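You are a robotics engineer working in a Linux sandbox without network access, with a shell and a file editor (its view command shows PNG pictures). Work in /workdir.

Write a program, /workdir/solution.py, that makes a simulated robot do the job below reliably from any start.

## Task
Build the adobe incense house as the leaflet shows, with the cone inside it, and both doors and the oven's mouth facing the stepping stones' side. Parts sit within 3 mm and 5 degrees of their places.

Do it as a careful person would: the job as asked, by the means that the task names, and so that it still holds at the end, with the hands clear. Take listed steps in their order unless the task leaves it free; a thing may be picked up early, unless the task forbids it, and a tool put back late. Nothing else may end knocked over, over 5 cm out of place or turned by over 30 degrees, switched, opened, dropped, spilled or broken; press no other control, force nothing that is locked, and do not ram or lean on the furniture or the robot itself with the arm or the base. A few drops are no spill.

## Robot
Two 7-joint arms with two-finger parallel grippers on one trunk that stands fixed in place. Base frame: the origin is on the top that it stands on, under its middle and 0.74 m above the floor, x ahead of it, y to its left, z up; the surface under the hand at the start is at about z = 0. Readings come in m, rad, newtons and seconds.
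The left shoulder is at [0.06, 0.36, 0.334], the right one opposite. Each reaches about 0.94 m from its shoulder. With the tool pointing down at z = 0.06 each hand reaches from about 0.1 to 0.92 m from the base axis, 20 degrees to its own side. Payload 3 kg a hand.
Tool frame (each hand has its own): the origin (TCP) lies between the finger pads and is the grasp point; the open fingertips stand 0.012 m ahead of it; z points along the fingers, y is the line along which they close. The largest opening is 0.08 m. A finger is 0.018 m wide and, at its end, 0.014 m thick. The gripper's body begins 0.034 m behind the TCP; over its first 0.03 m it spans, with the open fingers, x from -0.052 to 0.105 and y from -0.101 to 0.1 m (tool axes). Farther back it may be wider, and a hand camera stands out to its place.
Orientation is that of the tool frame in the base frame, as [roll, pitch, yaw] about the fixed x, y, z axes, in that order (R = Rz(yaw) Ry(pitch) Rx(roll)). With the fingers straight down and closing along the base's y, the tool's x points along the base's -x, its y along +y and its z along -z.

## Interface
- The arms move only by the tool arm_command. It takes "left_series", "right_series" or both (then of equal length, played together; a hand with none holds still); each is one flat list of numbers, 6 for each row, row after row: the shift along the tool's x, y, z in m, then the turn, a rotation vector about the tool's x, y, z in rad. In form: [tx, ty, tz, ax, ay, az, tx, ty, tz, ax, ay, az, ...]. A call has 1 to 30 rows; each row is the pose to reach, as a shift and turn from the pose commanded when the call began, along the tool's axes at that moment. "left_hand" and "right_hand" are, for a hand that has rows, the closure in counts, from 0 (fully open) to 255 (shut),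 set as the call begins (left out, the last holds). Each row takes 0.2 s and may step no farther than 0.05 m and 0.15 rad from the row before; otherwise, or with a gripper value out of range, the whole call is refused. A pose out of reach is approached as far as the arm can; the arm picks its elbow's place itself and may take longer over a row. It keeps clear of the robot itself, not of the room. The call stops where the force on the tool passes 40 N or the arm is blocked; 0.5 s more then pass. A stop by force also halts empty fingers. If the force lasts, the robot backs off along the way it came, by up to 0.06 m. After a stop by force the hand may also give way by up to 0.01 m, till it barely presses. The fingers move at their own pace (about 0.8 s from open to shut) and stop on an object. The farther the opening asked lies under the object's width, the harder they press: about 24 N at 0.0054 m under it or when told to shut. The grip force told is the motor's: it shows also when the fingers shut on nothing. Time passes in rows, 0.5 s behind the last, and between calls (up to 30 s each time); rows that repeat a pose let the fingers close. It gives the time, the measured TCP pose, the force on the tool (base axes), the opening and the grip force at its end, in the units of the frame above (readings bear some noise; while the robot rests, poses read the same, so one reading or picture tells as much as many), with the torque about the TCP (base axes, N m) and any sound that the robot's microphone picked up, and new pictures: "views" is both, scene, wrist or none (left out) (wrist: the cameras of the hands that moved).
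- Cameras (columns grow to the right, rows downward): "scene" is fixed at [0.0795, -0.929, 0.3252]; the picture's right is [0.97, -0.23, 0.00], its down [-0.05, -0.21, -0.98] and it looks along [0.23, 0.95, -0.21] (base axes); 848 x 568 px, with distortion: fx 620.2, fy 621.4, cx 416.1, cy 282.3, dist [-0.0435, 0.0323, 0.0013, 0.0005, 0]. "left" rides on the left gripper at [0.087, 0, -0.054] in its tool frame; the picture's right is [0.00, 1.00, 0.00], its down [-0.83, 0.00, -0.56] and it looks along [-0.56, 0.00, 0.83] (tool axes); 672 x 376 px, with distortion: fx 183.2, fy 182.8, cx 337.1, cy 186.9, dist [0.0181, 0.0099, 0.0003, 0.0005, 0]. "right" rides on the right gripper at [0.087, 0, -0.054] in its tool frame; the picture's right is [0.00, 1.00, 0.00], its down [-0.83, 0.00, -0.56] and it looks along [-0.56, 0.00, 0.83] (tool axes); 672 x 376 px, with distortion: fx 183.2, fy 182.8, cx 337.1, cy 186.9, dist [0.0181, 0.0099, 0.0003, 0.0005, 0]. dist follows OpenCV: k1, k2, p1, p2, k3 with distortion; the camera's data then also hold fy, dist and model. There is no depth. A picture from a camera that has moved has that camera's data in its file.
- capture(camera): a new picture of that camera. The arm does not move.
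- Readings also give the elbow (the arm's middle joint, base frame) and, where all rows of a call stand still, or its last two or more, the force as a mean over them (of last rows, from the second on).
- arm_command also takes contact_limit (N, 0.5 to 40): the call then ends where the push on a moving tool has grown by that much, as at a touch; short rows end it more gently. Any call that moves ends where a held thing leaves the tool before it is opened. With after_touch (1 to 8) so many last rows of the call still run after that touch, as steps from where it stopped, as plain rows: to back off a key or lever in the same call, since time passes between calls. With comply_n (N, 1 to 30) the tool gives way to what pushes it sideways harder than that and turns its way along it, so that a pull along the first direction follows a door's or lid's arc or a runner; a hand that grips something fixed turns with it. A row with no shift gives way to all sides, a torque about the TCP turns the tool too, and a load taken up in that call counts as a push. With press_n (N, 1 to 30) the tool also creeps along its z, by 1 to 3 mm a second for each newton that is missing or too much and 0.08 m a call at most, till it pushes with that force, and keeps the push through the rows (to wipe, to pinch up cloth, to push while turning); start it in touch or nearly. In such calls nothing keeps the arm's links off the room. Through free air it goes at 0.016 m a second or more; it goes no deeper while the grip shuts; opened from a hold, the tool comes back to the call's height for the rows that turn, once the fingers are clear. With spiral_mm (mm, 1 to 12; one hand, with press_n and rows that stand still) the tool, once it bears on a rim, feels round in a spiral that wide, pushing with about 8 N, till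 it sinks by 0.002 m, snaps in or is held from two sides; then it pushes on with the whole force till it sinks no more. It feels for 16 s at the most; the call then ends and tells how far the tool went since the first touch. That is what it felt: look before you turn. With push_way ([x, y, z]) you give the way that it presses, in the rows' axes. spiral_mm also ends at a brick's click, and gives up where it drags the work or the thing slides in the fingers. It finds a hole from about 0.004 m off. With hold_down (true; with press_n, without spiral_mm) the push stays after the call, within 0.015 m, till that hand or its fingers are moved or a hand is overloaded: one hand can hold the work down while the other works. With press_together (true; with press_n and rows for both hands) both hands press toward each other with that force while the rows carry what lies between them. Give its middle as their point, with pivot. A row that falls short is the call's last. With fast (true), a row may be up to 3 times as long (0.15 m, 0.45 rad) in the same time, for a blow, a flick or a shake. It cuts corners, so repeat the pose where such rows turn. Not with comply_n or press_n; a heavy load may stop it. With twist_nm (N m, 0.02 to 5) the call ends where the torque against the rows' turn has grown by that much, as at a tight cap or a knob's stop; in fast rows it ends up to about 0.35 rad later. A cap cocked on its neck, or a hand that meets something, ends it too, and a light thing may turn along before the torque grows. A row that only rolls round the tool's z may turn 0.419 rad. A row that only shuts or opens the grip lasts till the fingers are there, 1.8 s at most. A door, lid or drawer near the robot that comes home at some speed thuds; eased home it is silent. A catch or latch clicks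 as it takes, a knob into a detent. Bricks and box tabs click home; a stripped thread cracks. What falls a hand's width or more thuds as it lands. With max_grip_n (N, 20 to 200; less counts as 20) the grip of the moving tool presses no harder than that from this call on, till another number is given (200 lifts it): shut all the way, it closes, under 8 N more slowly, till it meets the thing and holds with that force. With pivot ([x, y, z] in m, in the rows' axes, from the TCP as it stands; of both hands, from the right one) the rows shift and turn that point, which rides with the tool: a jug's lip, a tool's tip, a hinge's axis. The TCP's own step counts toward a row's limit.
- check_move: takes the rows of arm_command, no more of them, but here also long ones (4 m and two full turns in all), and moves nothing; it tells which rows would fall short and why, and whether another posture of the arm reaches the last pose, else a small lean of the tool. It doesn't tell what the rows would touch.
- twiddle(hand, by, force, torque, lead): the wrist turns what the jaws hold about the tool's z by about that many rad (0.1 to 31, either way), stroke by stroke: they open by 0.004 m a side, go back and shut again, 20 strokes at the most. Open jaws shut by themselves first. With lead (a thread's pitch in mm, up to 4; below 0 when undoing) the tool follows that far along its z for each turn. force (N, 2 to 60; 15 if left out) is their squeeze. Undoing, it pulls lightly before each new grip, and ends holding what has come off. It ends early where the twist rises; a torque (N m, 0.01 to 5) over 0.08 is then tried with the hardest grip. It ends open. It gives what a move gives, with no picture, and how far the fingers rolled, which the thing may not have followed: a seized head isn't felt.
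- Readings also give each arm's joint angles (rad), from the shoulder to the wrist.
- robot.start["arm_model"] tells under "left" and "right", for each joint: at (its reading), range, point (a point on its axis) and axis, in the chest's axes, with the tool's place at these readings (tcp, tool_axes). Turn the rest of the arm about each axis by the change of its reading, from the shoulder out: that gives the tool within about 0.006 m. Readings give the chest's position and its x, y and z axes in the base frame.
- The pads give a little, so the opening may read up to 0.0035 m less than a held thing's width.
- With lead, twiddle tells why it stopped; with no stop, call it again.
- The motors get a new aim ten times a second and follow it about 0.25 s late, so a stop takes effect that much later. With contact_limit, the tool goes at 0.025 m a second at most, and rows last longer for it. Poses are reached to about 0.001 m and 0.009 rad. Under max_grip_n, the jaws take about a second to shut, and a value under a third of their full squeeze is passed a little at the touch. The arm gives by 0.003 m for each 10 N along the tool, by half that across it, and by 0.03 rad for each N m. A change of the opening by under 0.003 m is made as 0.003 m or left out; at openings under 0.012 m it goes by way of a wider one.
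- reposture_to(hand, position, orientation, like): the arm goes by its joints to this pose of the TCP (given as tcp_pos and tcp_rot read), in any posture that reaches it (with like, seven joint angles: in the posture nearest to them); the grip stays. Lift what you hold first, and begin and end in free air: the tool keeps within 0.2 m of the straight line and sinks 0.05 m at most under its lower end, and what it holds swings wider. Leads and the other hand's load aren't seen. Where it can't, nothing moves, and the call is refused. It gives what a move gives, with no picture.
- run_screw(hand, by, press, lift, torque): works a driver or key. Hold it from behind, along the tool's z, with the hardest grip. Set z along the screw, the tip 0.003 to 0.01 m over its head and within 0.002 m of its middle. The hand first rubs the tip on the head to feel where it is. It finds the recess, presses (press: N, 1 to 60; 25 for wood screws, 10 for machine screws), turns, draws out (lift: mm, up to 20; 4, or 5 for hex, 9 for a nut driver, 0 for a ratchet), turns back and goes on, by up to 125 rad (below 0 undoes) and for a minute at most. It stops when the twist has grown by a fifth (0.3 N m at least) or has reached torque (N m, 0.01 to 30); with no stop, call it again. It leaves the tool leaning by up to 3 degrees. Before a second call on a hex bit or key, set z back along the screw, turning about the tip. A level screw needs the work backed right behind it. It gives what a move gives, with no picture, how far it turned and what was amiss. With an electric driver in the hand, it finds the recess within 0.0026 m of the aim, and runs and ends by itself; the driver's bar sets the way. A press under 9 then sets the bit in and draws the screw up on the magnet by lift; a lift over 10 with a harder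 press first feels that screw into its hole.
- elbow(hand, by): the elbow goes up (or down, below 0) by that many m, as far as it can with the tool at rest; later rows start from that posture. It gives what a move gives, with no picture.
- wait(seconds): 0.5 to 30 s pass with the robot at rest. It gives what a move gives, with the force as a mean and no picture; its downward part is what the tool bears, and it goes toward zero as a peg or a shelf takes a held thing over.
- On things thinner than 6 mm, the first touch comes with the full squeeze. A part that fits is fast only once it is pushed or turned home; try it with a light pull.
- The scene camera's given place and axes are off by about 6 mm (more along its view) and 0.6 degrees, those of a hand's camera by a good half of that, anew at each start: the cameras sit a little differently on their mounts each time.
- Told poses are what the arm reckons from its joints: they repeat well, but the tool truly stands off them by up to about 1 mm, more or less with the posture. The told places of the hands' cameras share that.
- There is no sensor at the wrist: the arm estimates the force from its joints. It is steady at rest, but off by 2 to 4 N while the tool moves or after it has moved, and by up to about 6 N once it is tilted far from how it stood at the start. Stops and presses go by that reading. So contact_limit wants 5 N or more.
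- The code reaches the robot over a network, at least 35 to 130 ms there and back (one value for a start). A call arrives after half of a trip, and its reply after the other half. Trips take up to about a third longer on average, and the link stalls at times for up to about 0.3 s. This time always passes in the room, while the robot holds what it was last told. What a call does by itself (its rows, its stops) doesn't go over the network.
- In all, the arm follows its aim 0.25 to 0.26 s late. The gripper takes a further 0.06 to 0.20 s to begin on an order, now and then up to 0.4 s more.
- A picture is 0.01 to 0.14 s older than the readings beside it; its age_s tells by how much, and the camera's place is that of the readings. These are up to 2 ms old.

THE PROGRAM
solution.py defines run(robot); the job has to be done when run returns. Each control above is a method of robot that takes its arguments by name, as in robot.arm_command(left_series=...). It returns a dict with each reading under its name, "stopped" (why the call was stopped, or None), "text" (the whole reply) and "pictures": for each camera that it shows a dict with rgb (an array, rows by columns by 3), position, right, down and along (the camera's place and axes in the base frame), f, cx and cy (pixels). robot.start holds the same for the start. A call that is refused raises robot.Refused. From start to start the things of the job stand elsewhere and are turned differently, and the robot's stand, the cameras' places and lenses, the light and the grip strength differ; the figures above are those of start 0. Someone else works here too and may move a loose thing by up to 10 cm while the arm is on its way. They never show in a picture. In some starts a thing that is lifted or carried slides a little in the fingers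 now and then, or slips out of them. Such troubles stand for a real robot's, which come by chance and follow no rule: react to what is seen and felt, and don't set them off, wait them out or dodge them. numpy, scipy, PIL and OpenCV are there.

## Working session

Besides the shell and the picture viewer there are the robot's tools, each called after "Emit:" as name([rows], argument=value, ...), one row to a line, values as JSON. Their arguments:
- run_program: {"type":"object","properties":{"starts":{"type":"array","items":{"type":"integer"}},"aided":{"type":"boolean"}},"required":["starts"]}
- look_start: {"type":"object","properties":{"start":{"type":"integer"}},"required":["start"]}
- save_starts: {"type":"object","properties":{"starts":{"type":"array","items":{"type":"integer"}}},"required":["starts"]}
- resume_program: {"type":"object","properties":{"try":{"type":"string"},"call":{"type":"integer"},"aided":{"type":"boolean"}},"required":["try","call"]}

Start 0 reads:
time_s: 0.0
left_tcp_pos: [0.5371, 0.2192, 0.3266]
left_tcp_rot: [3.142, 0.0, -3.14]
left_wrist_force: [0.0, 0.0, 0.0]
left_ft_torque: [0.0, 0.0, 0.0]
left_grip_width: 0.08
left_grip_force: 0.0
left_joint angles: [0.204, -0.141, 0.08, 2.246, 0.012, 1.035, 0.278]
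left_elbow: [0.095, 0.3459, 0.6579]
right_tcp_pos: [0.5916, -0.327, 0.2896]
right_tcp_rot: [-3.142, 0.0, 3.142]
right_wrist_force: [0.0, 0.0, 0.0]
right_ft_torque: [0.0, 0.0, 0.0]
right_grip_width: 0.08
right_grip_force: 0.1
right_joint angles: [0.051, 0.0, 0.012, 2.183, 0.0, 0.958, 0.063]
right_elbow: [0.143, -0.355, 0.6501]
chest position: [-0.0002, -0.0001, 0.334]
chest axes: [[1.0, 0.0004, 0.0], [-0.0004, 1.0, 0.0], [0.0, 0.0, 1.0]]
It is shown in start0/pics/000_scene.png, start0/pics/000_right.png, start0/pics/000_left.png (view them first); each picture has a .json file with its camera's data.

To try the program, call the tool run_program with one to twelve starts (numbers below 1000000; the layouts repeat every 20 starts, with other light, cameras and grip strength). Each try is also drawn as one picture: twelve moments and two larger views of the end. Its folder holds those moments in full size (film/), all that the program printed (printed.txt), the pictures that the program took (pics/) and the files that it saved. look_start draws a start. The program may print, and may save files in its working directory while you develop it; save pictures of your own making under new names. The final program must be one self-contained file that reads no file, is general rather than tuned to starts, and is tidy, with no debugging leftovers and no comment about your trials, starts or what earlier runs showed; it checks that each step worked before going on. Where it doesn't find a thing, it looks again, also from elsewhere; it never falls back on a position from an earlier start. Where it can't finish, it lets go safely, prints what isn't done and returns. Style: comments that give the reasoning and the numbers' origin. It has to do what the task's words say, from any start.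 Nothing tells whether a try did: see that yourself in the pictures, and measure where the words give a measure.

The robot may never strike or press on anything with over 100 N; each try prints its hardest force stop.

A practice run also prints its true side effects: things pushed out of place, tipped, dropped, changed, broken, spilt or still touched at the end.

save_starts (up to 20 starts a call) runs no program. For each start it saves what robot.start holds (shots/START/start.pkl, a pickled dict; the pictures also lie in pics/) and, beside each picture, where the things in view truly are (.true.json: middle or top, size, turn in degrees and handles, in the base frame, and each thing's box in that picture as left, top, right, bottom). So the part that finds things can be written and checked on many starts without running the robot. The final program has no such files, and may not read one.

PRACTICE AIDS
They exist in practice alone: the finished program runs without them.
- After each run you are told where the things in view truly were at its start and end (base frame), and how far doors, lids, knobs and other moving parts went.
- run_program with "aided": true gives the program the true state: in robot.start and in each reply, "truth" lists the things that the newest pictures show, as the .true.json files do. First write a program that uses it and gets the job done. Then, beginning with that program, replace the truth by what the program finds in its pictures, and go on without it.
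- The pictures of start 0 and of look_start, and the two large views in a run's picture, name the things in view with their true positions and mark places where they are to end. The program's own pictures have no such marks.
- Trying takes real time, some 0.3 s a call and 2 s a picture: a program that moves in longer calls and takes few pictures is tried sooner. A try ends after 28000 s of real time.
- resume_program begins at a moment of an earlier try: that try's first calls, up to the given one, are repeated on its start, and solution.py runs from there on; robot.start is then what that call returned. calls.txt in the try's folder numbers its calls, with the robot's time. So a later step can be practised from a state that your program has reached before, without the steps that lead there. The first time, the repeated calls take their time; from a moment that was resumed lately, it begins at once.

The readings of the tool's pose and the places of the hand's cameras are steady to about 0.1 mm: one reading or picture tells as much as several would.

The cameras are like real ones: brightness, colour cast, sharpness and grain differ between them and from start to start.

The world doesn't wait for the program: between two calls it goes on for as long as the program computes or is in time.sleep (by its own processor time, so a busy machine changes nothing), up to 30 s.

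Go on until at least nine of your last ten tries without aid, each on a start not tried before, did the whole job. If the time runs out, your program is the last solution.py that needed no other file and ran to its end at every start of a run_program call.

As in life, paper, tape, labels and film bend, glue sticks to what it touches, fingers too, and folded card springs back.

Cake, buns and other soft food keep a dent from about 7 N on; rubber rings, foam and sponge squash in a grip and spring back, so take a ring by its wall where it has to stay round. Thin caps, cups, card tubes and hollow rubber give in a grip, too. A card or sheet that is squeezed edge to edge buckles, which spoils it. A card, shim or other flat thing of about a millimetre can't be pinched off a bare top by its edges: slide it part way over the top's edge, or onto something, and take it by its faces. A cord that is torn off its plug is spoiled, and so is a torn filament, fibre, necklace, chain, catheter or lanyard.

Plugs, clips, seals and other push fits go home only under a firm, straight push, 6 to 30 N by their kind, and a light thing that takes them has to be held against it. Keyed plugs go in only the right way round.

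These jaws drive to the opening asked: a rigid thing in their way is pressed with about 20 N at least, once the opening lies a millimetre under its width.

```bash
cd /workdir; ls -laR . | head -50; cat start0/pics/*.json; nproc; free -g; python3 -c "import cv2, scipy, numpy; print(cv2.__version__, scipy.__version__, numpy.__version__)"
```

```text
.:
total 16
drwxr-xr-x  4 agent agent 4096 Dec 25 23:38 .
drwxr-xr-x 22 root  root  4096 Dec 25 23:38 ..
drwxr-xr-x  2 agent agent 4096 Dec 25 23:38 pics
drwxr-xr-x  3 agent agent 4096 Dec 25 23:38 start0

./pics:
total 8
drwxr-xr-x 2 agent agent 4096 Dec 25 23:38 .
drwxr-xr-x 4 agent agent 4096 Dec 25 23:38 ..

./start0:
total 12
drwxr-xr-x 3 agent agent 4096 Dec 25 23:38 .
drwxr-xr-x 4 agent agent 4096 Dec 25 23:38 ..
drwxr-xr-x 2 agent agent 4096 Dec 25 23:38 pics

./start0/pics:
total 1460
drwxr-xr-x 2 agent agent   4096 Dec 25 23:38 .
drwxr-xr-x 3 agent agent   4096 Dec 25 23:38 ..
-rw-r--r-- 1 agent agent    271 Jan  1  1970 000_left.json
-rw-r--r-- 1 agent agent 368870 Jan  1  1970 000_left.png
-rw-r--r-- 1 agent agent    273 Jan  1  1970 000_right.json
-rw-r--r-- 1 agent agent 378561 Jan  1  1970 000_right.png
-rw-r--r-- 1 agent agent    274 Jan  1  1970 000_scene.json
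-rw-r--r-- 1 agent agent 717374 Jan  1  1970 000_scene.png
{"position": [0.4493, 0.2186, 0.3804], "right": [-0.0019, 1.0, 0.001], "down": [0.8271, 0.0009, 0.5621], "along": [0.5621, 0.0019, -0.8271], "f": 183.2, "cx": 337.1, "cy": 186.9, "fy": 182.8, "dist": [0.0181, 0.0099, 0.0003, 0.0005, 0], "model": "radial", "age_s": 0.056}{"position": [0.5044, -0.3273, 0.3435], "right": [-0.0012, 1.0, 0.0004], "down": [0.8271, 0.0008, 0.5622], "along": [0.5622, 0.0011, -0.8271], "f": 183.2, "cx": 337.1, "cy": 186.9, "fy": 182.8, "dist": [0.0181, 0.0099, 0.0003, 0.0005, 0], "model": "radial", "age_s": 0.025}{"position": [0.0795, -0.929, 0.3252], "right": [0.9727, -0.232, 0.0], "down": [-0.0494, -0.207, -0.9771], "along": [0.2267, 0.9504, -0.2128], "f": 620.2, "cx": 416.1, "cy": 282.3, "fy": 621.4, "dist": [-0.0435, 0.0323, 0.0013, 0.0005, 0], "model": "radial", "age_s": 0.054}2
               total        used        free      shared  buff/cache   available
Mem:               3           0           3           0           0           3
Swap:              0           0           0
4.12.0 1.16.1 2.3.5
```

View /workdir/start0/pics/000_scene.png

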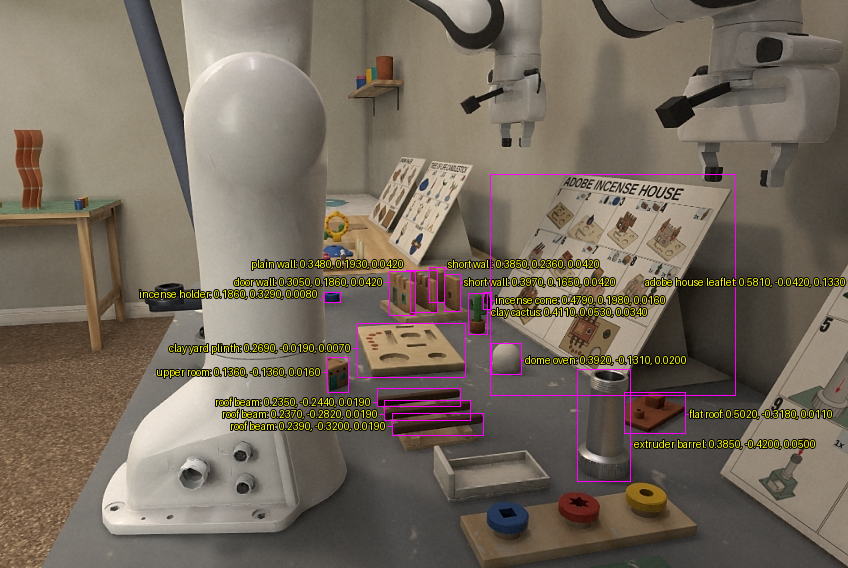

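View /workdir/start0/pics/000_right.png

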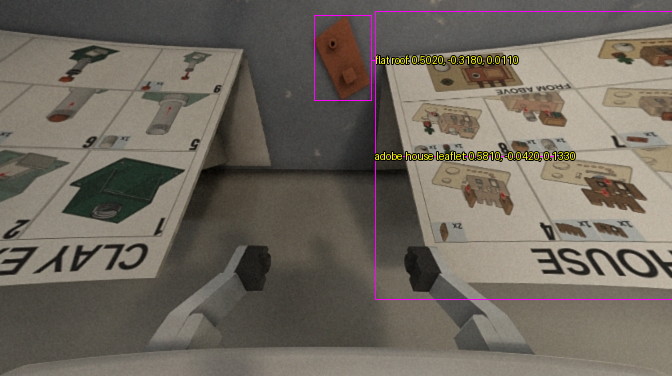

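View /workdir/start0/pics/000_left.png

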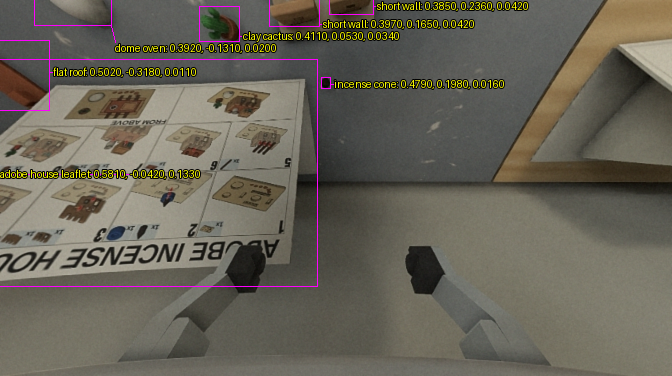

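Emit:
save_starts(starts=[0,1,2,3,4,5,6,7,8,9,10,11,12,13,14,15,16,17,18,19])

```text
shots/0: start.pkl, pics/000_scene.true.json, pics/000_right.true.json, pics/000_left.true.json
shots/1: start.pkl, pics/000_scene.true.json, pics/000_right.true.json, pics/000_left.true.json
shots/2: start.pkl, pics/000_scene.true.json, pics/000_right.true.json, pics/000_left.true.json
shots/3: start.pkl, pics/000_scene.true.json, pics/000_right.true.json, pics/000_left.true.json
shots/4: start.pkl, pics/000_scene.true.json, pics/000_right.true.json, pics/000_left.true.json
shots/5: start.pkl, pics/000_scene.true.json, pics/000_right.true.json, pics/000_left.true.json
shots/6: start.pkl, pics/000_scene.true.json, pics/000_right.true.json, pics/000_left.true.json
shots/7: start.pkl, pics/000_scene.true.json, pics/000_right.true.json, pics/000_left.true.json
shots/8: start.pkl, pics/000_scene.true.json, pics/000_right.true.json, pics/000_left.true.json
shots/9: start.pkl, pics/000_scene.true.json, pics/000_right.true.json, pics/000_left.true.json
shots/10: start.pkl, pics/000_scene.true.json, pics/000_right.true.json, pics/000_left.true.json
shots/11: start.pkl, pics/000_scene.true.json, pics/000_right.true.json, pics/000_left.true.json
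shots/12: start.pkl, pics/000_scene.true.json, pics/000_right.true.json, pics/000_left.true.json
shots/13: start.pkl, pics/000_scene.true.json, pics/000_right.true.json, pics/000_left.true.json
shots/14: start.pkl, pics/000_scene.true.json, pics/000_right.true.json, pics/000_left.true.json
shots/15: start.pkl, pics/000_scene.true.json, pics/000_right.true.json, pics/000_left.true.json
shots/16: start.pkl, pics/000_scene.true.json, pics/000_right.true.json, pics/000_left.true.json
shots/17: start.pkl, pics/000_scene.true.json, pics/000_right.true.json, pics/000_left.true.json
shots/18: start.pkl, pics/000_scene.true.json, pics/000_right.true.json, pics/000_left.true.json
shots/19: start.pkl, pics/000_scene.true.json, pics/000_right.true.json, pics/000_left.true.json
```

```bash
cd /workdir; ls -R shots/0; cat shots/0/pics/000_scene.true.json; python3 -c "
import pickle
d=pickle.load(open('shots/0/start.pkl','rb'))
for k,v in d.items():
    if k=='pictures':
        for c,p in v.items(): print(c,{a:(b if a!='rgb' else b.shape) for a,b in p.items()})
    else: print(k,repr(v))
"
```

```text
shots/0:
pics
start.pkl

shots/0/pics:
000_left.json
000_left.png
000_left.true.json
000_right.json
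000_right.png
000_right.true.json
000_scene.json
000_scene.png
000_scene.true.json
{"time_s": 0.0, "things": [{"name": "clay yard plinth", "centre": [0.269, -0.019, 0.007], "size": [0.21, 0.136, 0.014], "yaw": -92.0, "tilt": 0, "foot_top_z": [0.0, 0.014], "box": [357, 323, 465, 377]}, {"name": "door wall", "centre": [0.305, 0.186, 0.042], "size": [0.112, 0.01, 0.066], "yaw": -81.0, "tilt": 0, "foot_top_z": [0.009, 0.076], "box": [389, 271, 415, 315]}, {"name": "plain wall", "centre": [0.348, 0.193, 0.042], "size": [0.112, 0.01, 0.066], "yaw": -81.0, "tilt": 0, "foot_top_z": [0.009, 0.076], "box": [410, 270, 437, 312]}, {"name": "short wall", "centre": [0.385, 0.236, 0.042], "size": [0.054, 0.01, 0.066], "yaw": -81.0, "tilt": 0, "foot_top_z": [0.009, 0.076], "box": [429, 267, 444, 302]}, {"name": "short wall", "centre": [0.397, 0.165, 0.042], "size": [0.054, 0.01, 0.066], "yaw": -81.0, "tilt": 0, "foot_top_z": [0.009, 0.076], "box": [444, 274, 460, 311]}, {"name": "roof beam", "centre": [0.235, -0.244, 0.019], "size": [0.104, 0.01, 0.01], "yaw": 3.0, "tilt": 0, "foot_top_z": [0.014, 0.024], "box": [377, 388, 460, 406]}, {"name": "roof beam", "centre": [0.237, -0.282, 0.019], "size": [0.104, 0.01, 0.01], "yaw": 3.0, "tilt": 0, "foot_top_z": [0.014, 0.024], "box": [384, 400, 470, 420]}, {"name": "roof beam", "centre": [0.239, -0.32, 0.019], "size": [0.104, 0.01, 0.01], "yaw": 3.0, "tilt": 0, "foot_top_z": [0.014, 0.024], "box": [392, 413, 483, 435]}, {"name": "flat roof", "centre": [0.502, -0.318, 0.011], "size": [0.09, 0.054, 0.021], "yaw": -152.0, "tilt": 0, "foot_top_z": [0.0, 0.021], "box": [624, 392, 685, 433]}, {"name": "upper room", "centre": [0.136, -0.136, 0.016], "size": [0.042, 0.036, 0.032], "yaw": 35.0, "tilt": 0, "foot_top_z": [0.0, 0.033], "box": [327, 357, 348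, 392]}, {"name": "incense holder", "centre": [0.186, 0.329, 0.008], "size": [0.032, 0.032, 0.016], "yaw": -169.0, "tilt": 0, "foot_top_z": [0.0, 0.016], "box": [324, 292, 340, 302]}, {"name": "incense cone", "centre": [0.479, 0.198, 0.016], "size": [0.015, 0.015, 0.032], "yaw": 120.0, "tilt": 0, "foot_top_z": [0.0, 0.032], "box": [483, 292, 491, 309]}, {"name": "dome oven", "centre": [0.392, -0.131, 0.02], "size": [0.042, 0.042, 0.04], "yaw": -114.0, "tilt": 0, "foot_top_z": [0.0, 0.04], "box": [491, 343, 521, 374]}, {"name": "clay cactus", "centre": [0.411, 0.053, 0.034], "size": [0.033, 0.026, 0.068], "yaw": 150.0, "tilt": 0, "foot_top_z": [0.0, 0.068], "box": [468, 293, 487, 334]}, {"name": "extruder barrel", "centre": [0.385, -0.42, 0.05], "size": [0.051, 0.051, 0.1], "yaw": -90.0, "tilt": 0, "foot_top_z": [0.0, 0.1], "box": [577, 369, 630, 481]}, {"name": "adobe house leaflet", "centre": [0.581, -0.042, 0.133], "size": [0.42, 0.193, 0.265], "yaw": -87.0, "tilt": 0, "foot_top_z": [0.0, 0.265], "box": [490, 174, 735, 395]}]}stopped None
text 'time_s: 0.0\nleft_tcp_pos: [0.5371, 0.2192, 0.3266]\nleft_tcp_rot: [3.142, 0.0, -3.14]\nleft_wrist_force: [0.0, 0.0, 0.0]\nleft_ft_torque: [0.0, 0.0, 0.0]\nleft_grip_width: 0.08\nleft_grip_force: 0.0\nleft_joint angles: [0.204, -0.141, 0.08, 2.246, 0.012, 1.035, 0.278]\nleft_elbow: [0.095, 0.3459, 0.6579]\nright_tcp_pos: [0.5916, -0.327, 0.2896]\nright_tcp_rot: [-3.142, 0.0, 3.142]\nright_wrist_force: [0.0, 0.0, 0.0]\nright_ft_torque: [0.0, 0.0, 0.0]\nright_grip_width: 0.08\nright_grip_force: 0.1\nright_joint angles: [0.051, 0.0, 0.012, 2.183, 0.0, 0.958, 0.063]\nright_elbow: [0.143, -0.355, 0.6501]\nchest position: [-0.0002, -0.0001, 0.334]\nchest axes: [[1.0, 0.0004, 0.0], [-0.0004, 1.0, 0.0], [0.0, 0.0, 1.0]]'
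time_s 0.0
left_tcp_pos [0.5371, 0.2192, 0.3266]
left_tcp_rot [3.142, 0.0, -3.14]
left_wrist_force [0.0, 0.0, 0.0]
left_ft_torque [0.0, 0.0, 0.0]
left_grip_width 0.08
left_grip_force 0.0
left_joint angles [0.204, -0.141, 0.08, 2.246, 0.012, 1.035, 0.278]
left_elbow [0.095, 0.3459, 0.6579]
right_tcp_pos [0.5916, -0.327, 0.2896]
right_tcp_rot [-3.142, 0.0, 3.142]
right_wrist_force [0.0, 0.0, 0.0]
right_ft_torque [0.0, 0.0, 0.0]
right_grip_width 0.08
right_grip_force 0.1
right_joint angles [0.051, 0.0, 0.012, 2.183, 0.0, 0.958, 0.063]
right_elbow [0.143, -0.355, 0.6501]
chest position [-0.0002, -0.0001, 0.334]
chest axes [[1.0, 0.0004, 0.0], [-0.0004, 1.0, 0.0], [0.0, 0.0, 1.0]]
scene {'position': array([ 0.0795, -0.929 ,  0.3252]), 'right': array([ 0.9727, -0.232 ,  0.    ]), 'down': array([-0.0494, -0.207 , -0.9771]), 'along': array([ 0.2267,  0.9504, -0.2128]), 'f': 620.2, 'cx': 416.1, 'cy': 282.3, 'fy': 621.4, 'dist': array([-0.0435,  0.0323,  0.0013,  0.0005,  0.    ]), 'model': 'radial', 'age_s': 0.054, 'rgb': (568, 848, 3)}
right {'position': array([ 0.5044, -0.3273,  0.3435]), 'right': array([-1.2e-03,  1.0e+00,  4.0e-04]), 'down': array([8.271e-01, 8.000e-04, 5.622e-01]), 'along': array([ 0.5622,  0.0011, -0.8271]), 'f': 183.2, 'cx': 337.1, 'cy': 186.9, 'fy': 182.8, 'dist': array([0.0181, 0.0099, 0.0003, 0.0005, 0.    ]), 'model': 'radial', 'age_s': 0.025, 'rgb': (376, 672, 3)}
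left {'position': array([0.4493, 0.2186, 0.3804]), 'right': array([-0.0019,  1.    ,  0.001 ]), 'down': array([0.8271, 0.0009, 0.5621]), 'along': array([ 0.5621,  0.0019, -0.8271]), 'f': 183.2, 'cx': 337.1, 'cy': 186.9, 'fy': 182.8, 'dist': array([0.0181, 0.0099, 0.0003, 0.0005, 0.    ]), 'model': 'radial', 'age_s': 0.056, 'rgb': (376, 672, 3)}
arm_model {'left': {'at': [0.20351, -0.14137, 0.08081, 2.24676, 0.01309, 1.0355, 0.27768], 'range': [[-2.86234, 2.86234], [-1.72788, 1.72788], [-2.86234, 2.86234], [0.10472, 3.03687], [-2.86234, 2.86234], [-0.57596, 3.12414], [-3.64774, 2.07694]], 'point': [[0.06, 0.36, 0.0], [0.06, 0.36, 0.0], [0.0164, 0.369, 0.3129], [0.0948, 0.346, 0.3245], [0.4527, 0.2432, 0.1997], [0.4527, 0.2432, 0.1997], [0.5374, 0.2192, 0.0927]], 'axis': [[0.0, 0.0, -1.0], [0.2021, 0.9794, 0.0], [0.1381, -0.0285, -0.99], [0.2797, 0.96, 0.0114], [-0.8275, 0.2351, 0.5098], [0.2734, 0.9619, 0.0002], [-0.0004, -0.0001, 1.0]], 'slides': [False, False, False, False, False, False, False], 'tcp': [0.5374, 0.2192, -0.0073], 'tool_axes': [[-1.0, -0.0008, -0.0004], [-0.0008, 1.0, 0.0001], [0.0004, 0.0001, -1.0]]}, 'right': {'at': [0.05027, 0.0007, 0.01152, 2.18306, -0.0007, 0.95766, 0.06213], 'range': [[-2.86234, 2.86234], [-1.72788, 1.72788], [-2.86234, 2.86234], [0.10472, 3.03687], [-2.86234, 2.86234], [-0.57596, 3.12414], [-3.64774, 2.07694]], 'point': [[0.06, -0.36, 0.0], [0.06, -0.36, 0.0], [0.0602, -0.36, 0.316], [0.1426, -0.3549, 0.316], [0.5034, -0.3326, 0.1626], [0.5034, -0.3326, 0.1626], [0.5913, -0.3272, 0.0556]], 'axis': [[0.0, 0.0, 1.0], [-0.0502, 0.9987, 0.0], [0.0007, 0.0, 1.0], [-0.0617, 0.9981, 0.0], [0.8164, 0.0505, -0.5753], [-0.0621, 0.9981, -0.0006], [0.0003, -0.0006, -1.0]], 'slides': [False, False, False, False, False, False, False], 'tcp': [0.5913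, -0.3272, -0.0444], 'tool_axes': [[-1.0, 0.0, -0.0003], [0.0, 1.0, -0.0006], [0.0003, -0.0006, -1.0]]}}
```

```bash
cd /workdir; cat > tr.py <<'E'
import json,glob,pickle
for s in range(20):
    T={}
    for f in glob.glob(f'shots/{s}/pics/*.true.json'):
        for t in json.load(open(f))['things']:
            T[(t['name'],tuple(t['centre']))]=t
    d=pickle.load(open(f'shots/{s}/start.pkl','rb'))
    print('==',s,d['left_tcp_pos'],d['right_tcp_pos'],d['scene']['position'],d['scene']['along'],d['left']['f'])
    print('; '.join(f"{k[0].replace('incense ','').replace('clay ','')} {k[1][0]},{k[1][1]} {T[k]['yaw']:.0f}" for k in sorted(T)))
E
python3 tr.py
python3 -c "
import cv2
im=cv2.imread('shots/0/pics/000_scene.png')
cv2.imwrite('pics/a.png',cv2.resize(im[160:460,300:750],None,fx=3,fy=3,interpolation=cv2.INTER_CUBIC))
"
```

```text
Traceback (most recent call last):
  File "/workdir/tr.py", line 8, in <module>
    print('==',s,d['left_tcp_pos'],d['right_tcp_pos'],d['scene']['position'],d['scene']['along'],d['left']['f'])
                                                      ~^^^^^^^^^
KeyError: 'scene'
```

View /workdir/pics/a.png

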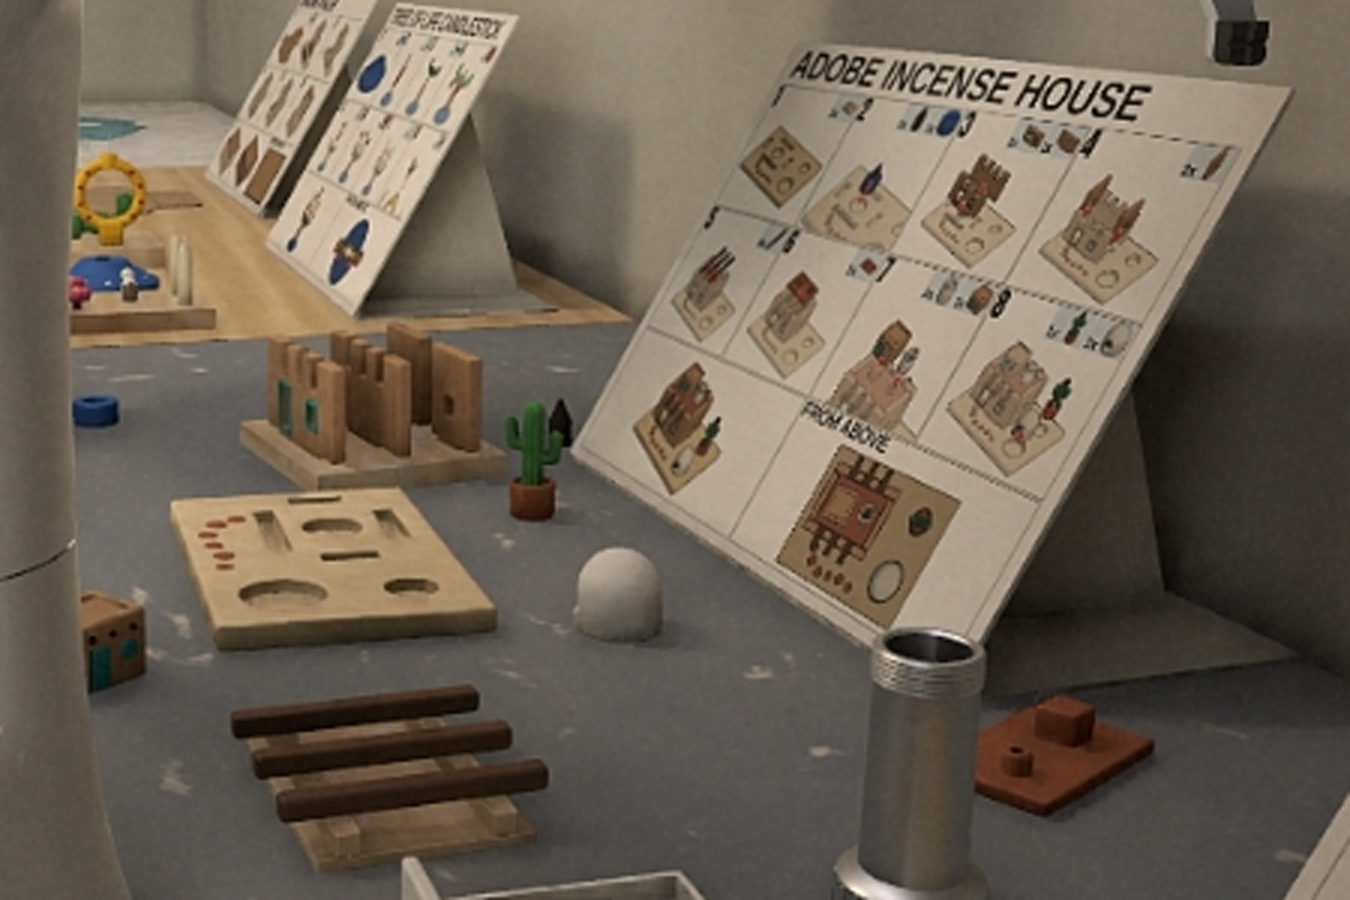

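```bash
cd /workdir; sed -i "s/d\['scene'\]/d['pictures']['scene']/g; s/d\['left'\]/d['pictures']['left']/g" tr.py; python3 tr.py
```

```text
== 0 [0.5371, 0.2192, 0.3266] [0.5916, -0.327, 0.2896] [ 0.0795 -0.929   0.3252] [ 0.2267  0.9504 -0.2128] 183.2
adobe house leaflet 0.581,-0.042 -87; cactus 0.411,0.053 150; yard plinth 0.269,-0.019 -92; dome oven 0.392,-0.131 -114; door wall 0.305,0.186 -81; extruder barrel 0.385,-0.42 -90; flat roof 0.502,-0.318 -152; cone 0.479,0.198 120; holder 0.186,0.329 -169; plain wall 0.348,0.193 -81; roof beam 0.235,-0.244 3; roof beam 0.237,-0.282 3; roof beam 0.239,-0.32 3; short wall 0.385,0.236 -81; short wall 0.397,0.165 -81; upper room 0.136,-0.136 35
== 1 [0.5137, 0.4323, 0.2479] [0.5398, -0.0198, 0.347] [-0.0956 -0.0046  0.8869] [ 0.4377 -0.0314 -0.8986] 183.2
adobe house leaflet 0.639,0.032 -91; chimney pot 0.371,-0.157 161; cactus 0.312,-0.208 108; yard plinth 0.277,0.029 31; dome oven 0.445,-0.168 -54; door wall 0.361,0.235 -90; flat roof 0.515,-0.305 -92; cone 0.256,0.187 -19; holder 0.244,0.258 -85; plain wall 0.405,0.235 -90; roof beam 0.174,-0.15 30; roof beam 0.193,-0.182 30; roof beam 0.212,-0.215 30; short wall 0.449,0.199 -90; short wall 0.449,0.271 -90; upper room 0.417,0.375 34
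== 2 [0.4849, 0.0209, 0.3227] [0.5731, -0.3602, 0.3223] [ 0.0556 -0.9098  0.4619] [ 0.2876  0.8729 -0.3941] 183.2
adobe house leaflet 0.526,-0.23 -87; chimney pot 0.356,-0.396 63; yard plinth 0.21,-0.13 -92; door wall 0.276,0.073 -91; extruder barrel 0.335,-0.52 -90; flat roof 0.359,-0.305 -98; holder 0.174,0.099 -76; plain wall 0.32,0.073 -91; roof beam 0.208,-0.366 -32; roof beam 0.228,-0.334 -32; roof beam 0.249,-0.302 -32; short wall 0.364,0.037 -91; short wall 0.365,0.109 -91; slotted drying block 0.32,0.073 -91; upper room 0.377,-0.07 -6
== 3 [0.633, 0.2244, 0.2396] [0.6177, -0.2879, 0.3281] [-0.039  -0.0181  1.003 ] [ 0.3849 -0.0415 -0.922 ] 183.2
adobe house leaflet 0.635,-0.114 -89; chimney pot 0.241,0.176 -112; cactus 0.406,-0.161 39; yard plinth 0.214,-0.023 86; dome oven 0.475,-0.065 -42; door wall 0.383,0.113 -118; flat roof 0.367,-0.269 122; cone 0.312,0.276 -41; holder 0.125,0.151 -124; plain wall 0.422,0.092 -118; roof beam 0.224,-0.296 -2; roof beam 0.225,-0.258 -2; roof beam 0.226,-0.22 -2; short wall 0.444,0.04 -118; short wall 0.477,0.104 -118; upper room 0.356,-0.063 116
== 4 [0.487, 0.4631, 0.3295] [0.5398, -0.0194, 0.2548] [0.0596 0.1726 1.0895] [ 0.1077 -0.1539 -0.9822] 183.2
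adobe house leaflet 0.589,-0.004 -90; chimney pot 0.118,0.187 157; cactus 0.344,-0.166 -8; yard plinth 0.2,0.029 -97; dome oven 0.356,-0.271 92; door wall 0.336,0.168 -88; flat roof 0.367,0.016 -31; cone 0.429,0.349 47; holder 0.329,-0.068 160; plain wall 0.38,0.17 -88; roof beam 0.15,-0.249 -16; roof beam 0.161,-0.213 -16; roof beam 0.171,-0.177 -16; short wall 0.423,0.207 -88; short wall 0.425,0.135 -88; upper room 0.176,0.192 -132
== 5 [0.5227, 0.4043, 0.2764] [0.5979, -0.0699, 0.2988] [ 0.1183 -0.7692  0.3442] [ 0.3184  0.9128 -0.2558] 183.2
adobe house leaflet 0.632,-0.008 -92; chimney pot 0.448,-0.032 -1; cactus 0.319,-0.273 10; yard plinth 0.294,-0.002 -92; dome oven 0.413,0.039 -19; door wall 0.247,0.264 -86; flat roof 0.456,-0.204 101; cone 0.514,0.291 -75; holder 0.142,0.111 -7; plain wall 0.291,0.268 -86; roof beam 0.265,-0.145 2; roof beam 0.267,-0.183 2; roof beam 0.268,-0.221 2; short wall 0.332,0.307 -86; short wall 0.337,0.235 -86; upper room 0.407,0.22 -83
== 6 [0.4905, 0.4665, 0.312] [0.6654, -0.1174, 0.3056] [-0.6699  1.953   0.6693] [ 0.4328 -0.8694 -0.2383] 183.2
adobe house leaflet 0.634,0.02 -90; candle 0.347,0.709 -90; cactus 0.454,-0.137 150; yard plinth 0.318,0.036 -86; dome oven 0.438,0.004 -161; door wall 0.347,0.234 -86; flat roof 0.433,-0.206 -171; holder 0.442,0.387 138; plain wall 0.391,0.237 -86; roof beam 0.131,-0.159 36; roof beam 0.153,-0.19 36; roof beam 0.175,-0.221 36; short wall 0.433,0.275 -86; short wall 0.437,0.203 -86; slotted drying block 0.391,0.237 -86; upper room 0.201,0.294 -70
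== 7 [0.5501, 0.1817, 0.3085] [0.5272, -0.3517, 0.2535] [0.1379 0.8026 0.3147] [ 0.2814 -0.9408 -0.1892] 183.2
chimney pot 0.363,-0.063 -46; cactus 0.392,0.035 -14; yard plinth 0.207,-0.045 -6; coil die 0.424,-0.56 -90; dome oven 0.362,-0.146 -168; door wall 0.301,0.184 -68; extruder barrel 0.435,-0.47 -90; flat roof 0.416,-0.327 75; holder 0.141,0.079 27; plain wall 0.342,0.2 -68; roof beam 0.174,-0.246 0; roof beam 0.174,-0.208 0; roof beam 0.174,-0.17 0; short wall 0.369,0.25 -68; short wall 0.396,0.184 -68; upper room 0.422,-0.225 -27
== 8 [0.5327, 0.4085, 0.2655] [0.5571, -0.051, 0.3057] [ 0.1268 -0.7334  0.3754] [ 0.3277  0.8887 -0.3206] 183.2
adobe house leaflet 0.617,-0.048 -84; chimney pot 0.469,-0.079 -24; yard plinth 0.276,-0.017 19; dome oven 0.446,0.102 -125; door wall 0.268,0.274 -99; flat roof 0.449,-0.169 -102; cone 0.43,0.247 -131; holder 0.337,0.426 -77; plain wall 0.312,0.268 -99; roof beam 0.297,-0.174 5; roof beam 0.3,-0.212 5; roof beam 0.304,-0.249 5; short wall 0.35,0.226 -99; short wall 0.361,0.297 -99; slotted drying block 0.312,0.268 -99; upper room 0.241,0.149 0
== 9 [0.5616, 0.2142, 0.2869] [0.5565, -0.1993, 0.3259] [ 0.0583 -0.123   1.013 ] [ 0.2637  0.1449 -0.9537] 183.2
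adobe house leaflet 0.633,-0.091 -92; chimney pot 0.31,0.135 35; cactus 0.438,-0.274 38; yard plinth 0.263,-0.086 -70; dome oven 0.324,-0.386 -170; door wall 0.385,0.151 -69; flat roof 0.435,-0.166 149; cone 0.46,-0.023 -139; holder 0.41,-0.075 -61; plain wall 0.426,0.167 -69; roof beam 0.296,-0.325 -4; roof beam 0.299,-0.287 -4; roof beam 0.301,-0.249 -4; short wall 0.455,0.216 -69; short wall 0.48,0.148 -69; upper room 0.282,0.214 -48
== 10 [0.4921, 0.2665, 0.2726] [0.5446, -0.1317, 0.2803] [0.1238 0.0236 1.0473] [ 0.1163  0.0326 -0.9927] 183.2
adobe house leaflet 0.64,0.011 -91; chimney pot 0.233,0.182 163; cactus 0.139,-0.158 -71; yard plinth 0.195,0.017 -72; dome oven 0.384,-0.084 41; door wall 0.335,0.276 -93; flat roof 0.448,-0.251 6; cone 0.381,0.113 -133; holder 0.488,0.279 101; plain wall 0.379,0.273 -93; roof beam 0.329,-0.228 -7; roof beam 0.333,-0.19 -7; roof beam 0.338,-0.153 -7; short wall 0.421,0.235 -93; short wall 0.425,0.307 -93; upper room 0.46,-0.139 -16
== 11 [0.5833, 0.3179, 0.2537] [0.6111, -0.3, 0.3391] [-0.2107 -0.1342  1.3519] [ 0.3671  0.0724 -0.9274] 183.2
chimney pot 0.332,-0.013 4; cactus 0.477,-0.089 107; yard plinth 0.192,-0.044 -176; dome oven 0.433,0.024 144; door wall 0.38,0.164 -105; flat roof 0.448,-0.183 -128; cone 0.533,0.226 168; holder 0.306,0.166 12; plain wall 0.423,0.153 -105; roof beam 0.216,-0.21 18; roof beam 0.228,-0.246 18; roof beam 0.24,-0.282 18; short wall 0.456,0.107 -105; short wall 0.475,0.177 -105; slotted drying block 0.423,0.153 -105; upper room 0.369,-0.072 115
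== 12 [0.6507, 0.1704, 0.3058] [0.4429, -0.2817, 0.2548] [-0.0139 -0.9254  0.4564] [ 0.2829  0.8921 -0.3524] 183.2
chimney pot 0.471,-0.192 -150; cactus 0.416,-0.251 -13; yard plinth 0.303,-0.084 -95; dome oven 0.43,-0.096 35; door wall 0.369,0.14 -98; extruder barrel 0.435,-0.47 -90; flat roof 0.425,-0.376 8; cone 0.3,0.116 10; holder 0.29,0.067 76; plain wall 0.413,0.134 -98; roof beam 0.234,-0.266 27; roof beam 0.251,-0.3 27; roof beam 0.268,-0.334 27; short wall 0.451,0.092 -98; short wall 0.462,0.163 -98; upper room 0.178,-0.012 35
== 13 [0.6162, 0.1686, 0.2693] [0.5455, -0.2737, 0.3281] [0.1267 0.7318 0.4582] [ 0.3668 -0.8351 -0.4099] 183.2
adobe house leaflet 0.622,-0.075 -90; chimney pot 0.116,0.039 30; cactus 0.484,-0.311 73; yard plinth 0.28,-0.084 -91; dome oven 0.432,-0.168 45; door wall 0.39,0.098 -90; flat roof 0.445,-0.4 -3; cone 0.315,0.198 70; holder 0.371,0.266 155; plain wall 0.434,0.098 -90; roof beam 0.278,-0.23 1; roof beam 0.279,-0.306 1; roof beam 0.279,-0.268 1; short wall 0.478,0.062 -90; short wall 0.478,0.134 -90; upper room 0.478,-0.038 74
== 14 [0.4897, 0.2693, 0.3084] [0.6432, -0.2705, 0.2448] [ 0.0361 -0.8027  0.3978] [ 0.4987  0.8089 -0.3116] 183.2
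chimney pot 0.481,0.07 34; cactus 0.522,-0.328 155; yard plinth 0.258,0.011 -81; dome oven 0.324,-0.286 -30; door wall 0.283,0.304 -94; extruder barrel 0.435,-0.37 -90; flat roof 0.408,-0.014 -90; cone 0.493,0.159 128; holder 0.41,0.133 -166; plain wall 0.327,0.301 -94; roof beam 0.221,-0.262 -11; roof beam 0.228,-0.224 -11; roof beam 0.236,-0.187 -11; short wall 0.368,0.261 -94; short wall 0.374,0.333 -94; upper room 0.428,-0.16 44
== 15 [0.4319, 0.5067, 0.3479] [0.5179, 0.0087, 0.3404] [-0.1423  0.1112  1.4108] [ 0.255  -0.0475 -0.9658] 183.2
adobe house leaflet 0.543,0.037 -90; chimney pot 0.396,-0.011 -115; cactus 0.317,-0.275 -145; yard plinth 0.258,0.008 -103; dome oven 0.38,-0.209 169; door wall 0.262,0.224 -79; flat roof 0.3,-0.177 -90; cone 0.246,0.349 22; holder 0.071,0.219 -59; plain wall 0.305,0.233 -79; roof beam 0.154,-0.227 -11; roof beam 0.162,-0.19 -11; roof beam 0.169,-0.152 -11; short wall 0.341,0.277 -79; short wall 0.355,0.206 -79; upper room 0.173,0.168 109
== 16 [0.5752, 0.3473, 0.2488] [0.5946, -0.1077, 0.2571] [-0.1801  0.0662  1.2996] [ 0.4053 -0.0252 -0.9138] 183.2
adobe house leaflet 0.639,0.019 -91; chimney pot 0.486,0.009 98; cactus 0.409,-0.048 -159; yard plinth 0.247,-0.026 -1; dome oven 0.393,0.107 -67; door wall 0.388,0.279 -121; flat roof 0.414,-0.215 -22; cone 0.269,0.144 69; holder 0.499,-0.069 -22; plain wall 0.426,0.256 -121; roof beam 0.262,-0.244 -19; roof beam 0.275,-0.209 -19; roof beam 0.287,-0.173 -19; short wall 0.445,0.202 -121; short wall 0.482,0.264 -121; upper room 0.281,0.244 -57
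== 17 [0.642, 0.1973, 0.2499] [0.4927, -0.2427, 0.3435] [ 0.073 -0.891  0.542] [ 0.2072  0.8703 -0.4468] 183.2
adobe house leaflet 0.625,-0.075 -87; chimney pot 0.129,-0.204 -16; cactus 0.476,-0.135 -65; yard plinth 0.303,-0.1 -89; dome oven 0.425,-0.037 -70; door wall 0.301,0.181 -70; flat roof 0.495,-0.364 23; cone 0.234,0.208 101; holder 0.202,0.067 94; plain wall 0.343,0.196 -70; ribbed drying board 0.361,-0.324 -75; roof beam 0.352,-0.287 15; roof beam 0.361,-0.324 15; roof beam 0.371,-0.36 15; short wall 0.372,0.245 -70; short wall 0.396,0.177 -70
== 18 [0.533, 0.2397, 0.2526] [0.5222, -0.2382, 0.2489] [-0.09   -1.1512  0.5488] [ 0.2985  0.8929 -0.3372] 183.2
chimney pot 0.25,0.094 -68; cactus 0.441,-0.326 35; yard plinth 0.225,-0.057 74; dome oven 0.46,-0.015 -82; door wall 0.365,0.146 -53; flat roof 0.461,-0.209 64; cone 0.259,0.18 -13; holder 0.369,-0.078 -104; plain wall 0.4,0.172 -53; roof beam 0.283,-0.27 34; roof beam 0.304,-0.302 34; roof beam 0.326,-0.333 34; short wall 0.414,0.227 -53; short wall 0.457,0.17 -53; slotted drying block 0.4,0.172 -53; upper room 0.439,-0.104 46
== 19 [0.5413, 0.398, 0.2693] [0.5925, -0.1099, 0.2421] [-0.0131 -0.9691  0.7984] [ 0.2476  0.8017 -0.544 ] 183.2
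adobe house leaflet 0.6,-0.013 -89; chimney pot 0.404,0.045 -23; cactus 0.456,0.06 128; yard plinth 0.295,0.02 -90; dome oven 0.397,-0.213 131; door wall 0.334,0.286 -88; flat roof 0.43,-0.099 -23; holder 0.221,0.213 29; plain wall 0.378,0.288 -88; roof beam 0.189,-0.182 21; roof beam 0.203,-0.217 21; roof beam 0.216,-0.253 21; short wall 0.42,0.325 -88; short wall 0.423,0.253 -88; slotted drying block 0.378,0.288 -88; upper room 0.552,0.252 74
```

```bash
cd /workdir; python3 -c "
import cv2,numpy as np
def m(ids,name):
    ims=[cv2.resize(cv2.imread(f'shots/{s}/pics/000_scene.png'),(848,568)) for s in ids]
    cv2.imwrite(name,np.vstack([np.hstack(ims[:2]),np.hstack(ims[2:])]))
m([1,3,4,9],'pics/a.png')
for s in range(20): print(cv2.imread(f'shots/{s}/pics/000_scene.png').shape, end=' ')
"; python3 - <<'E'
import json,glob
seen={}
for f in glob.glob('/workdir/shots/*/pics/*.true.json'):
    for t in json.load(open(f))['things']:
        seen.setdefault(t['name'],set()).add((tuple(t['size']),tuple(t['foot_top_z'])))
for k,v in seen.items(): print(k,v)
E
```

```text
(568, 848, 3) (568, 848, 3) (568, 848, 3) (568, 848, 3) (568, 848, 3) (568, 848, 3) (568, 848, 3) (568, 848, 3) (568, 848, 3) (568, 848, 3) (568, 848, 3) (568, 848, 3) (568, 848, 3) (568, 848, 3) (568, 848, 3) (568, 848, 3) (568, 848, 3) (568, 848, 3) (568, 848, 3) (568, 848, 3) clay yard plinth {((0.21, 0.136, 0.014), (0.0, 0.014))}
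door wall {((0.112, 0.01, 0.066), (0.009, 0.076))}
plain wall {((0.112, 0.01, 0.066), (0.009, 0.076))}
short wall {((0.054, 0.01, 0.066), (0.009, 0.076))}
roof beam {((0.104, 0.01, 0.01), (0.014, 0.024))}
flat roof {((0.09, 0.054, 0.021), (0.0, 0.021))}
upper room {((0.042, 0.036, 0.032), (0.0, 0.033))}
chimney pot {((0.022, 0.022, 0.026), (0.0, 0.026))}
incense holder {((0.032, 0.032, 0.016), (0.0, 0.016))}
incense cone {((0.015, 0.015, 0.032), (0.0, 0.032))}
dome oven {((0.042, 0.042, 0.04), (0.0, 0.04))}
clay cactus {((0.033, 0.026, 0.068), (0.0, 0.068))}
adobe house leaflet {((0.42, 0.193, 0.265), (0.0, 0.265))}
slotted drying block {((0.14, 0.128, 0.015), (0.0, 0.015))}
ribbed drying board {((0.11, 0.084, 0.014), (0.0, 0.014))}
extruder barrel {((0.051, 0.051, 0.1), (0.0, 0.1))}
candle {((0.013, 0.013, 0.062), (0.009, 0.071))}
coil die {((0.034, 0.034, 0.009), (0.018, 0.027))}
```

View /workdir/pics/a.png

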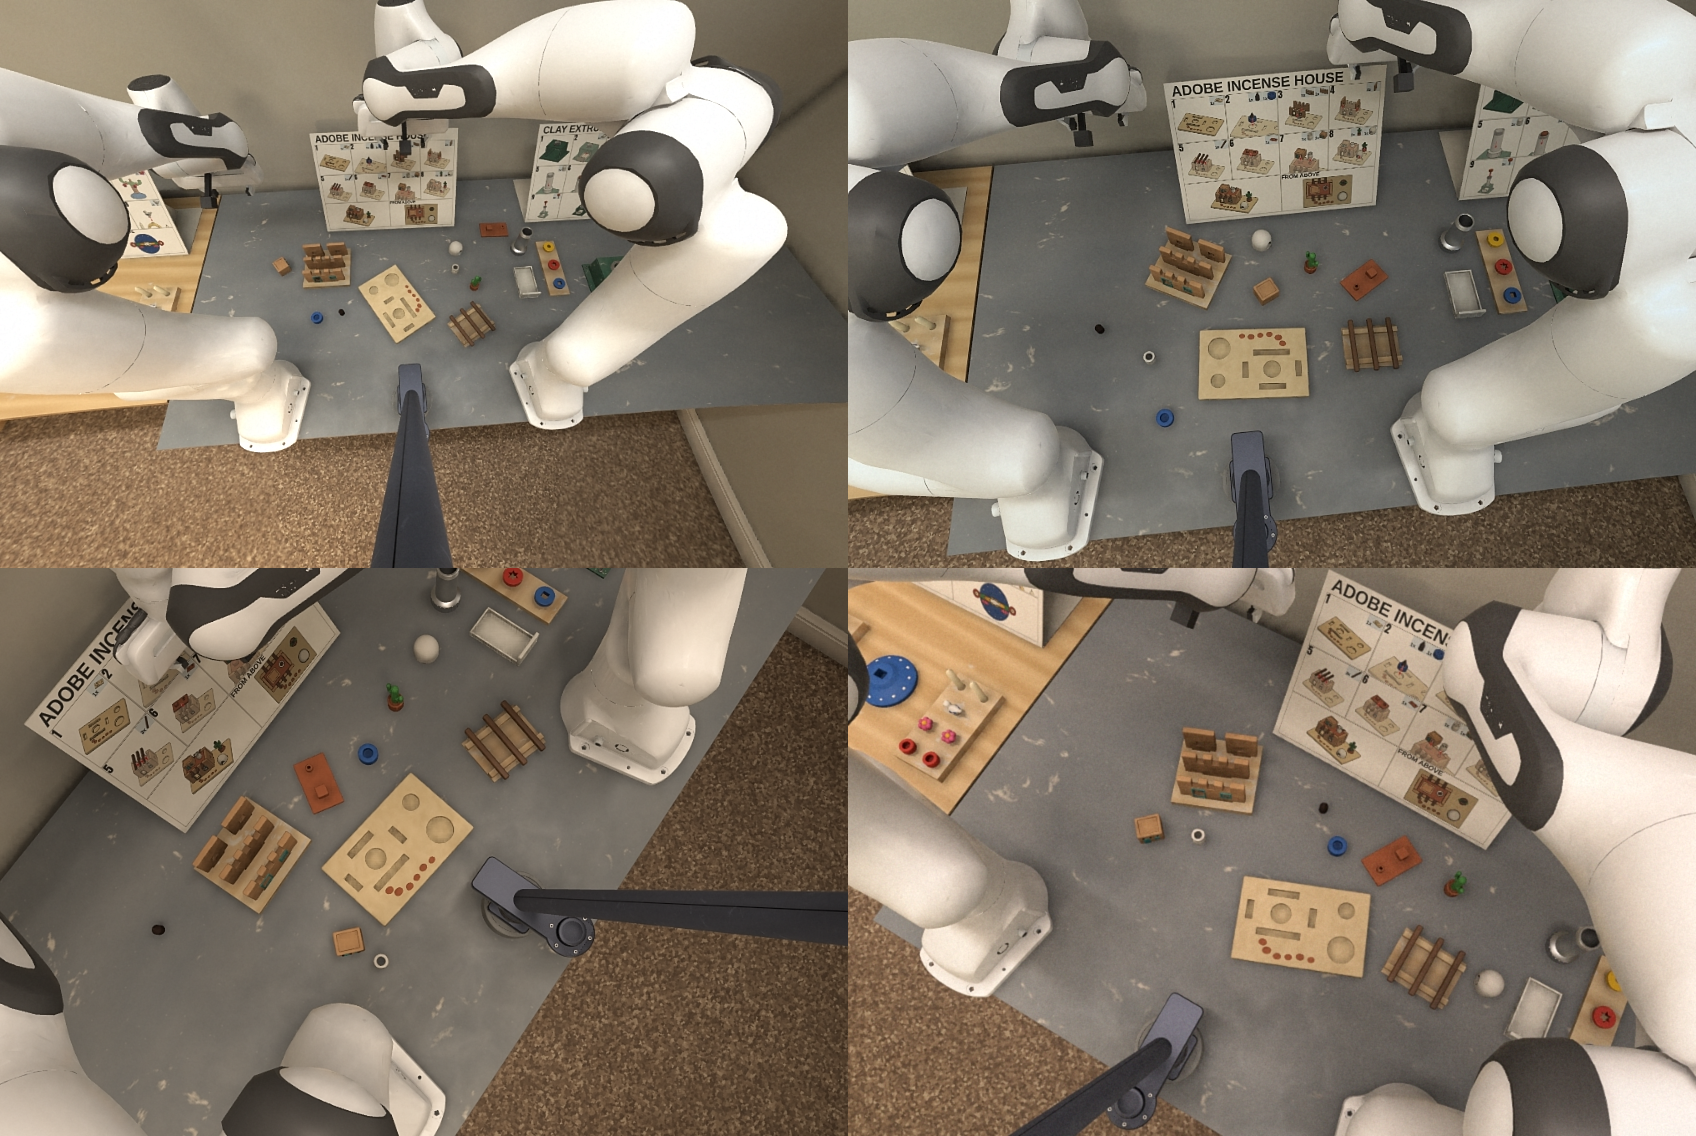

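Emit:
look_start(start=3)

```text
time_s: 0.0
left_tcp_pos: [0.633, 0.2244, 0.2396]
left_tcp_rot: [-3.141, 0.0, -3.142]
left_wrist_force: [0.0, 0.0, 0.0]
left_ft_torque: [0.0, 0.0, 0.0]
left_grip_width: 0.08
left_grip_force: 0.1
left_joint angles: [0.134, 0.225, 0.103, 2.026, -0.03, 0.892, 0.253]
left_elbow: [0.208, 0.332, 0.624]
right_tcp_pos: [0.6177, -0.2879, 0.3281]
right_tcp_rot: [3.141, 0.0, -3.141]
right_wrist_force: [0.0, 0.0, 0.0]
right_ft_torque: [0.0, 0.0, 0.0]
right_grip_width: 0.08
right_grip_force: 0.1
right_joint angles: [0.086, 0.049, 0.044, 2.019, -0.003, 1.075, 0.131]
right_elbow: [0.157, -0.348, 0.6459]
chest position: [-0.0001, 0.0001, 0.3341]
chest axes: [[1.0, 0.0, 0.0], [0.0, 1.0, 0.0], [0.0, 0.0, 1.0]]
pictures: runs/002_start3/pics/000_scene.png, runs/002_start3/pics/000_right.png, runs/002_start3/pics/000_left.png
```

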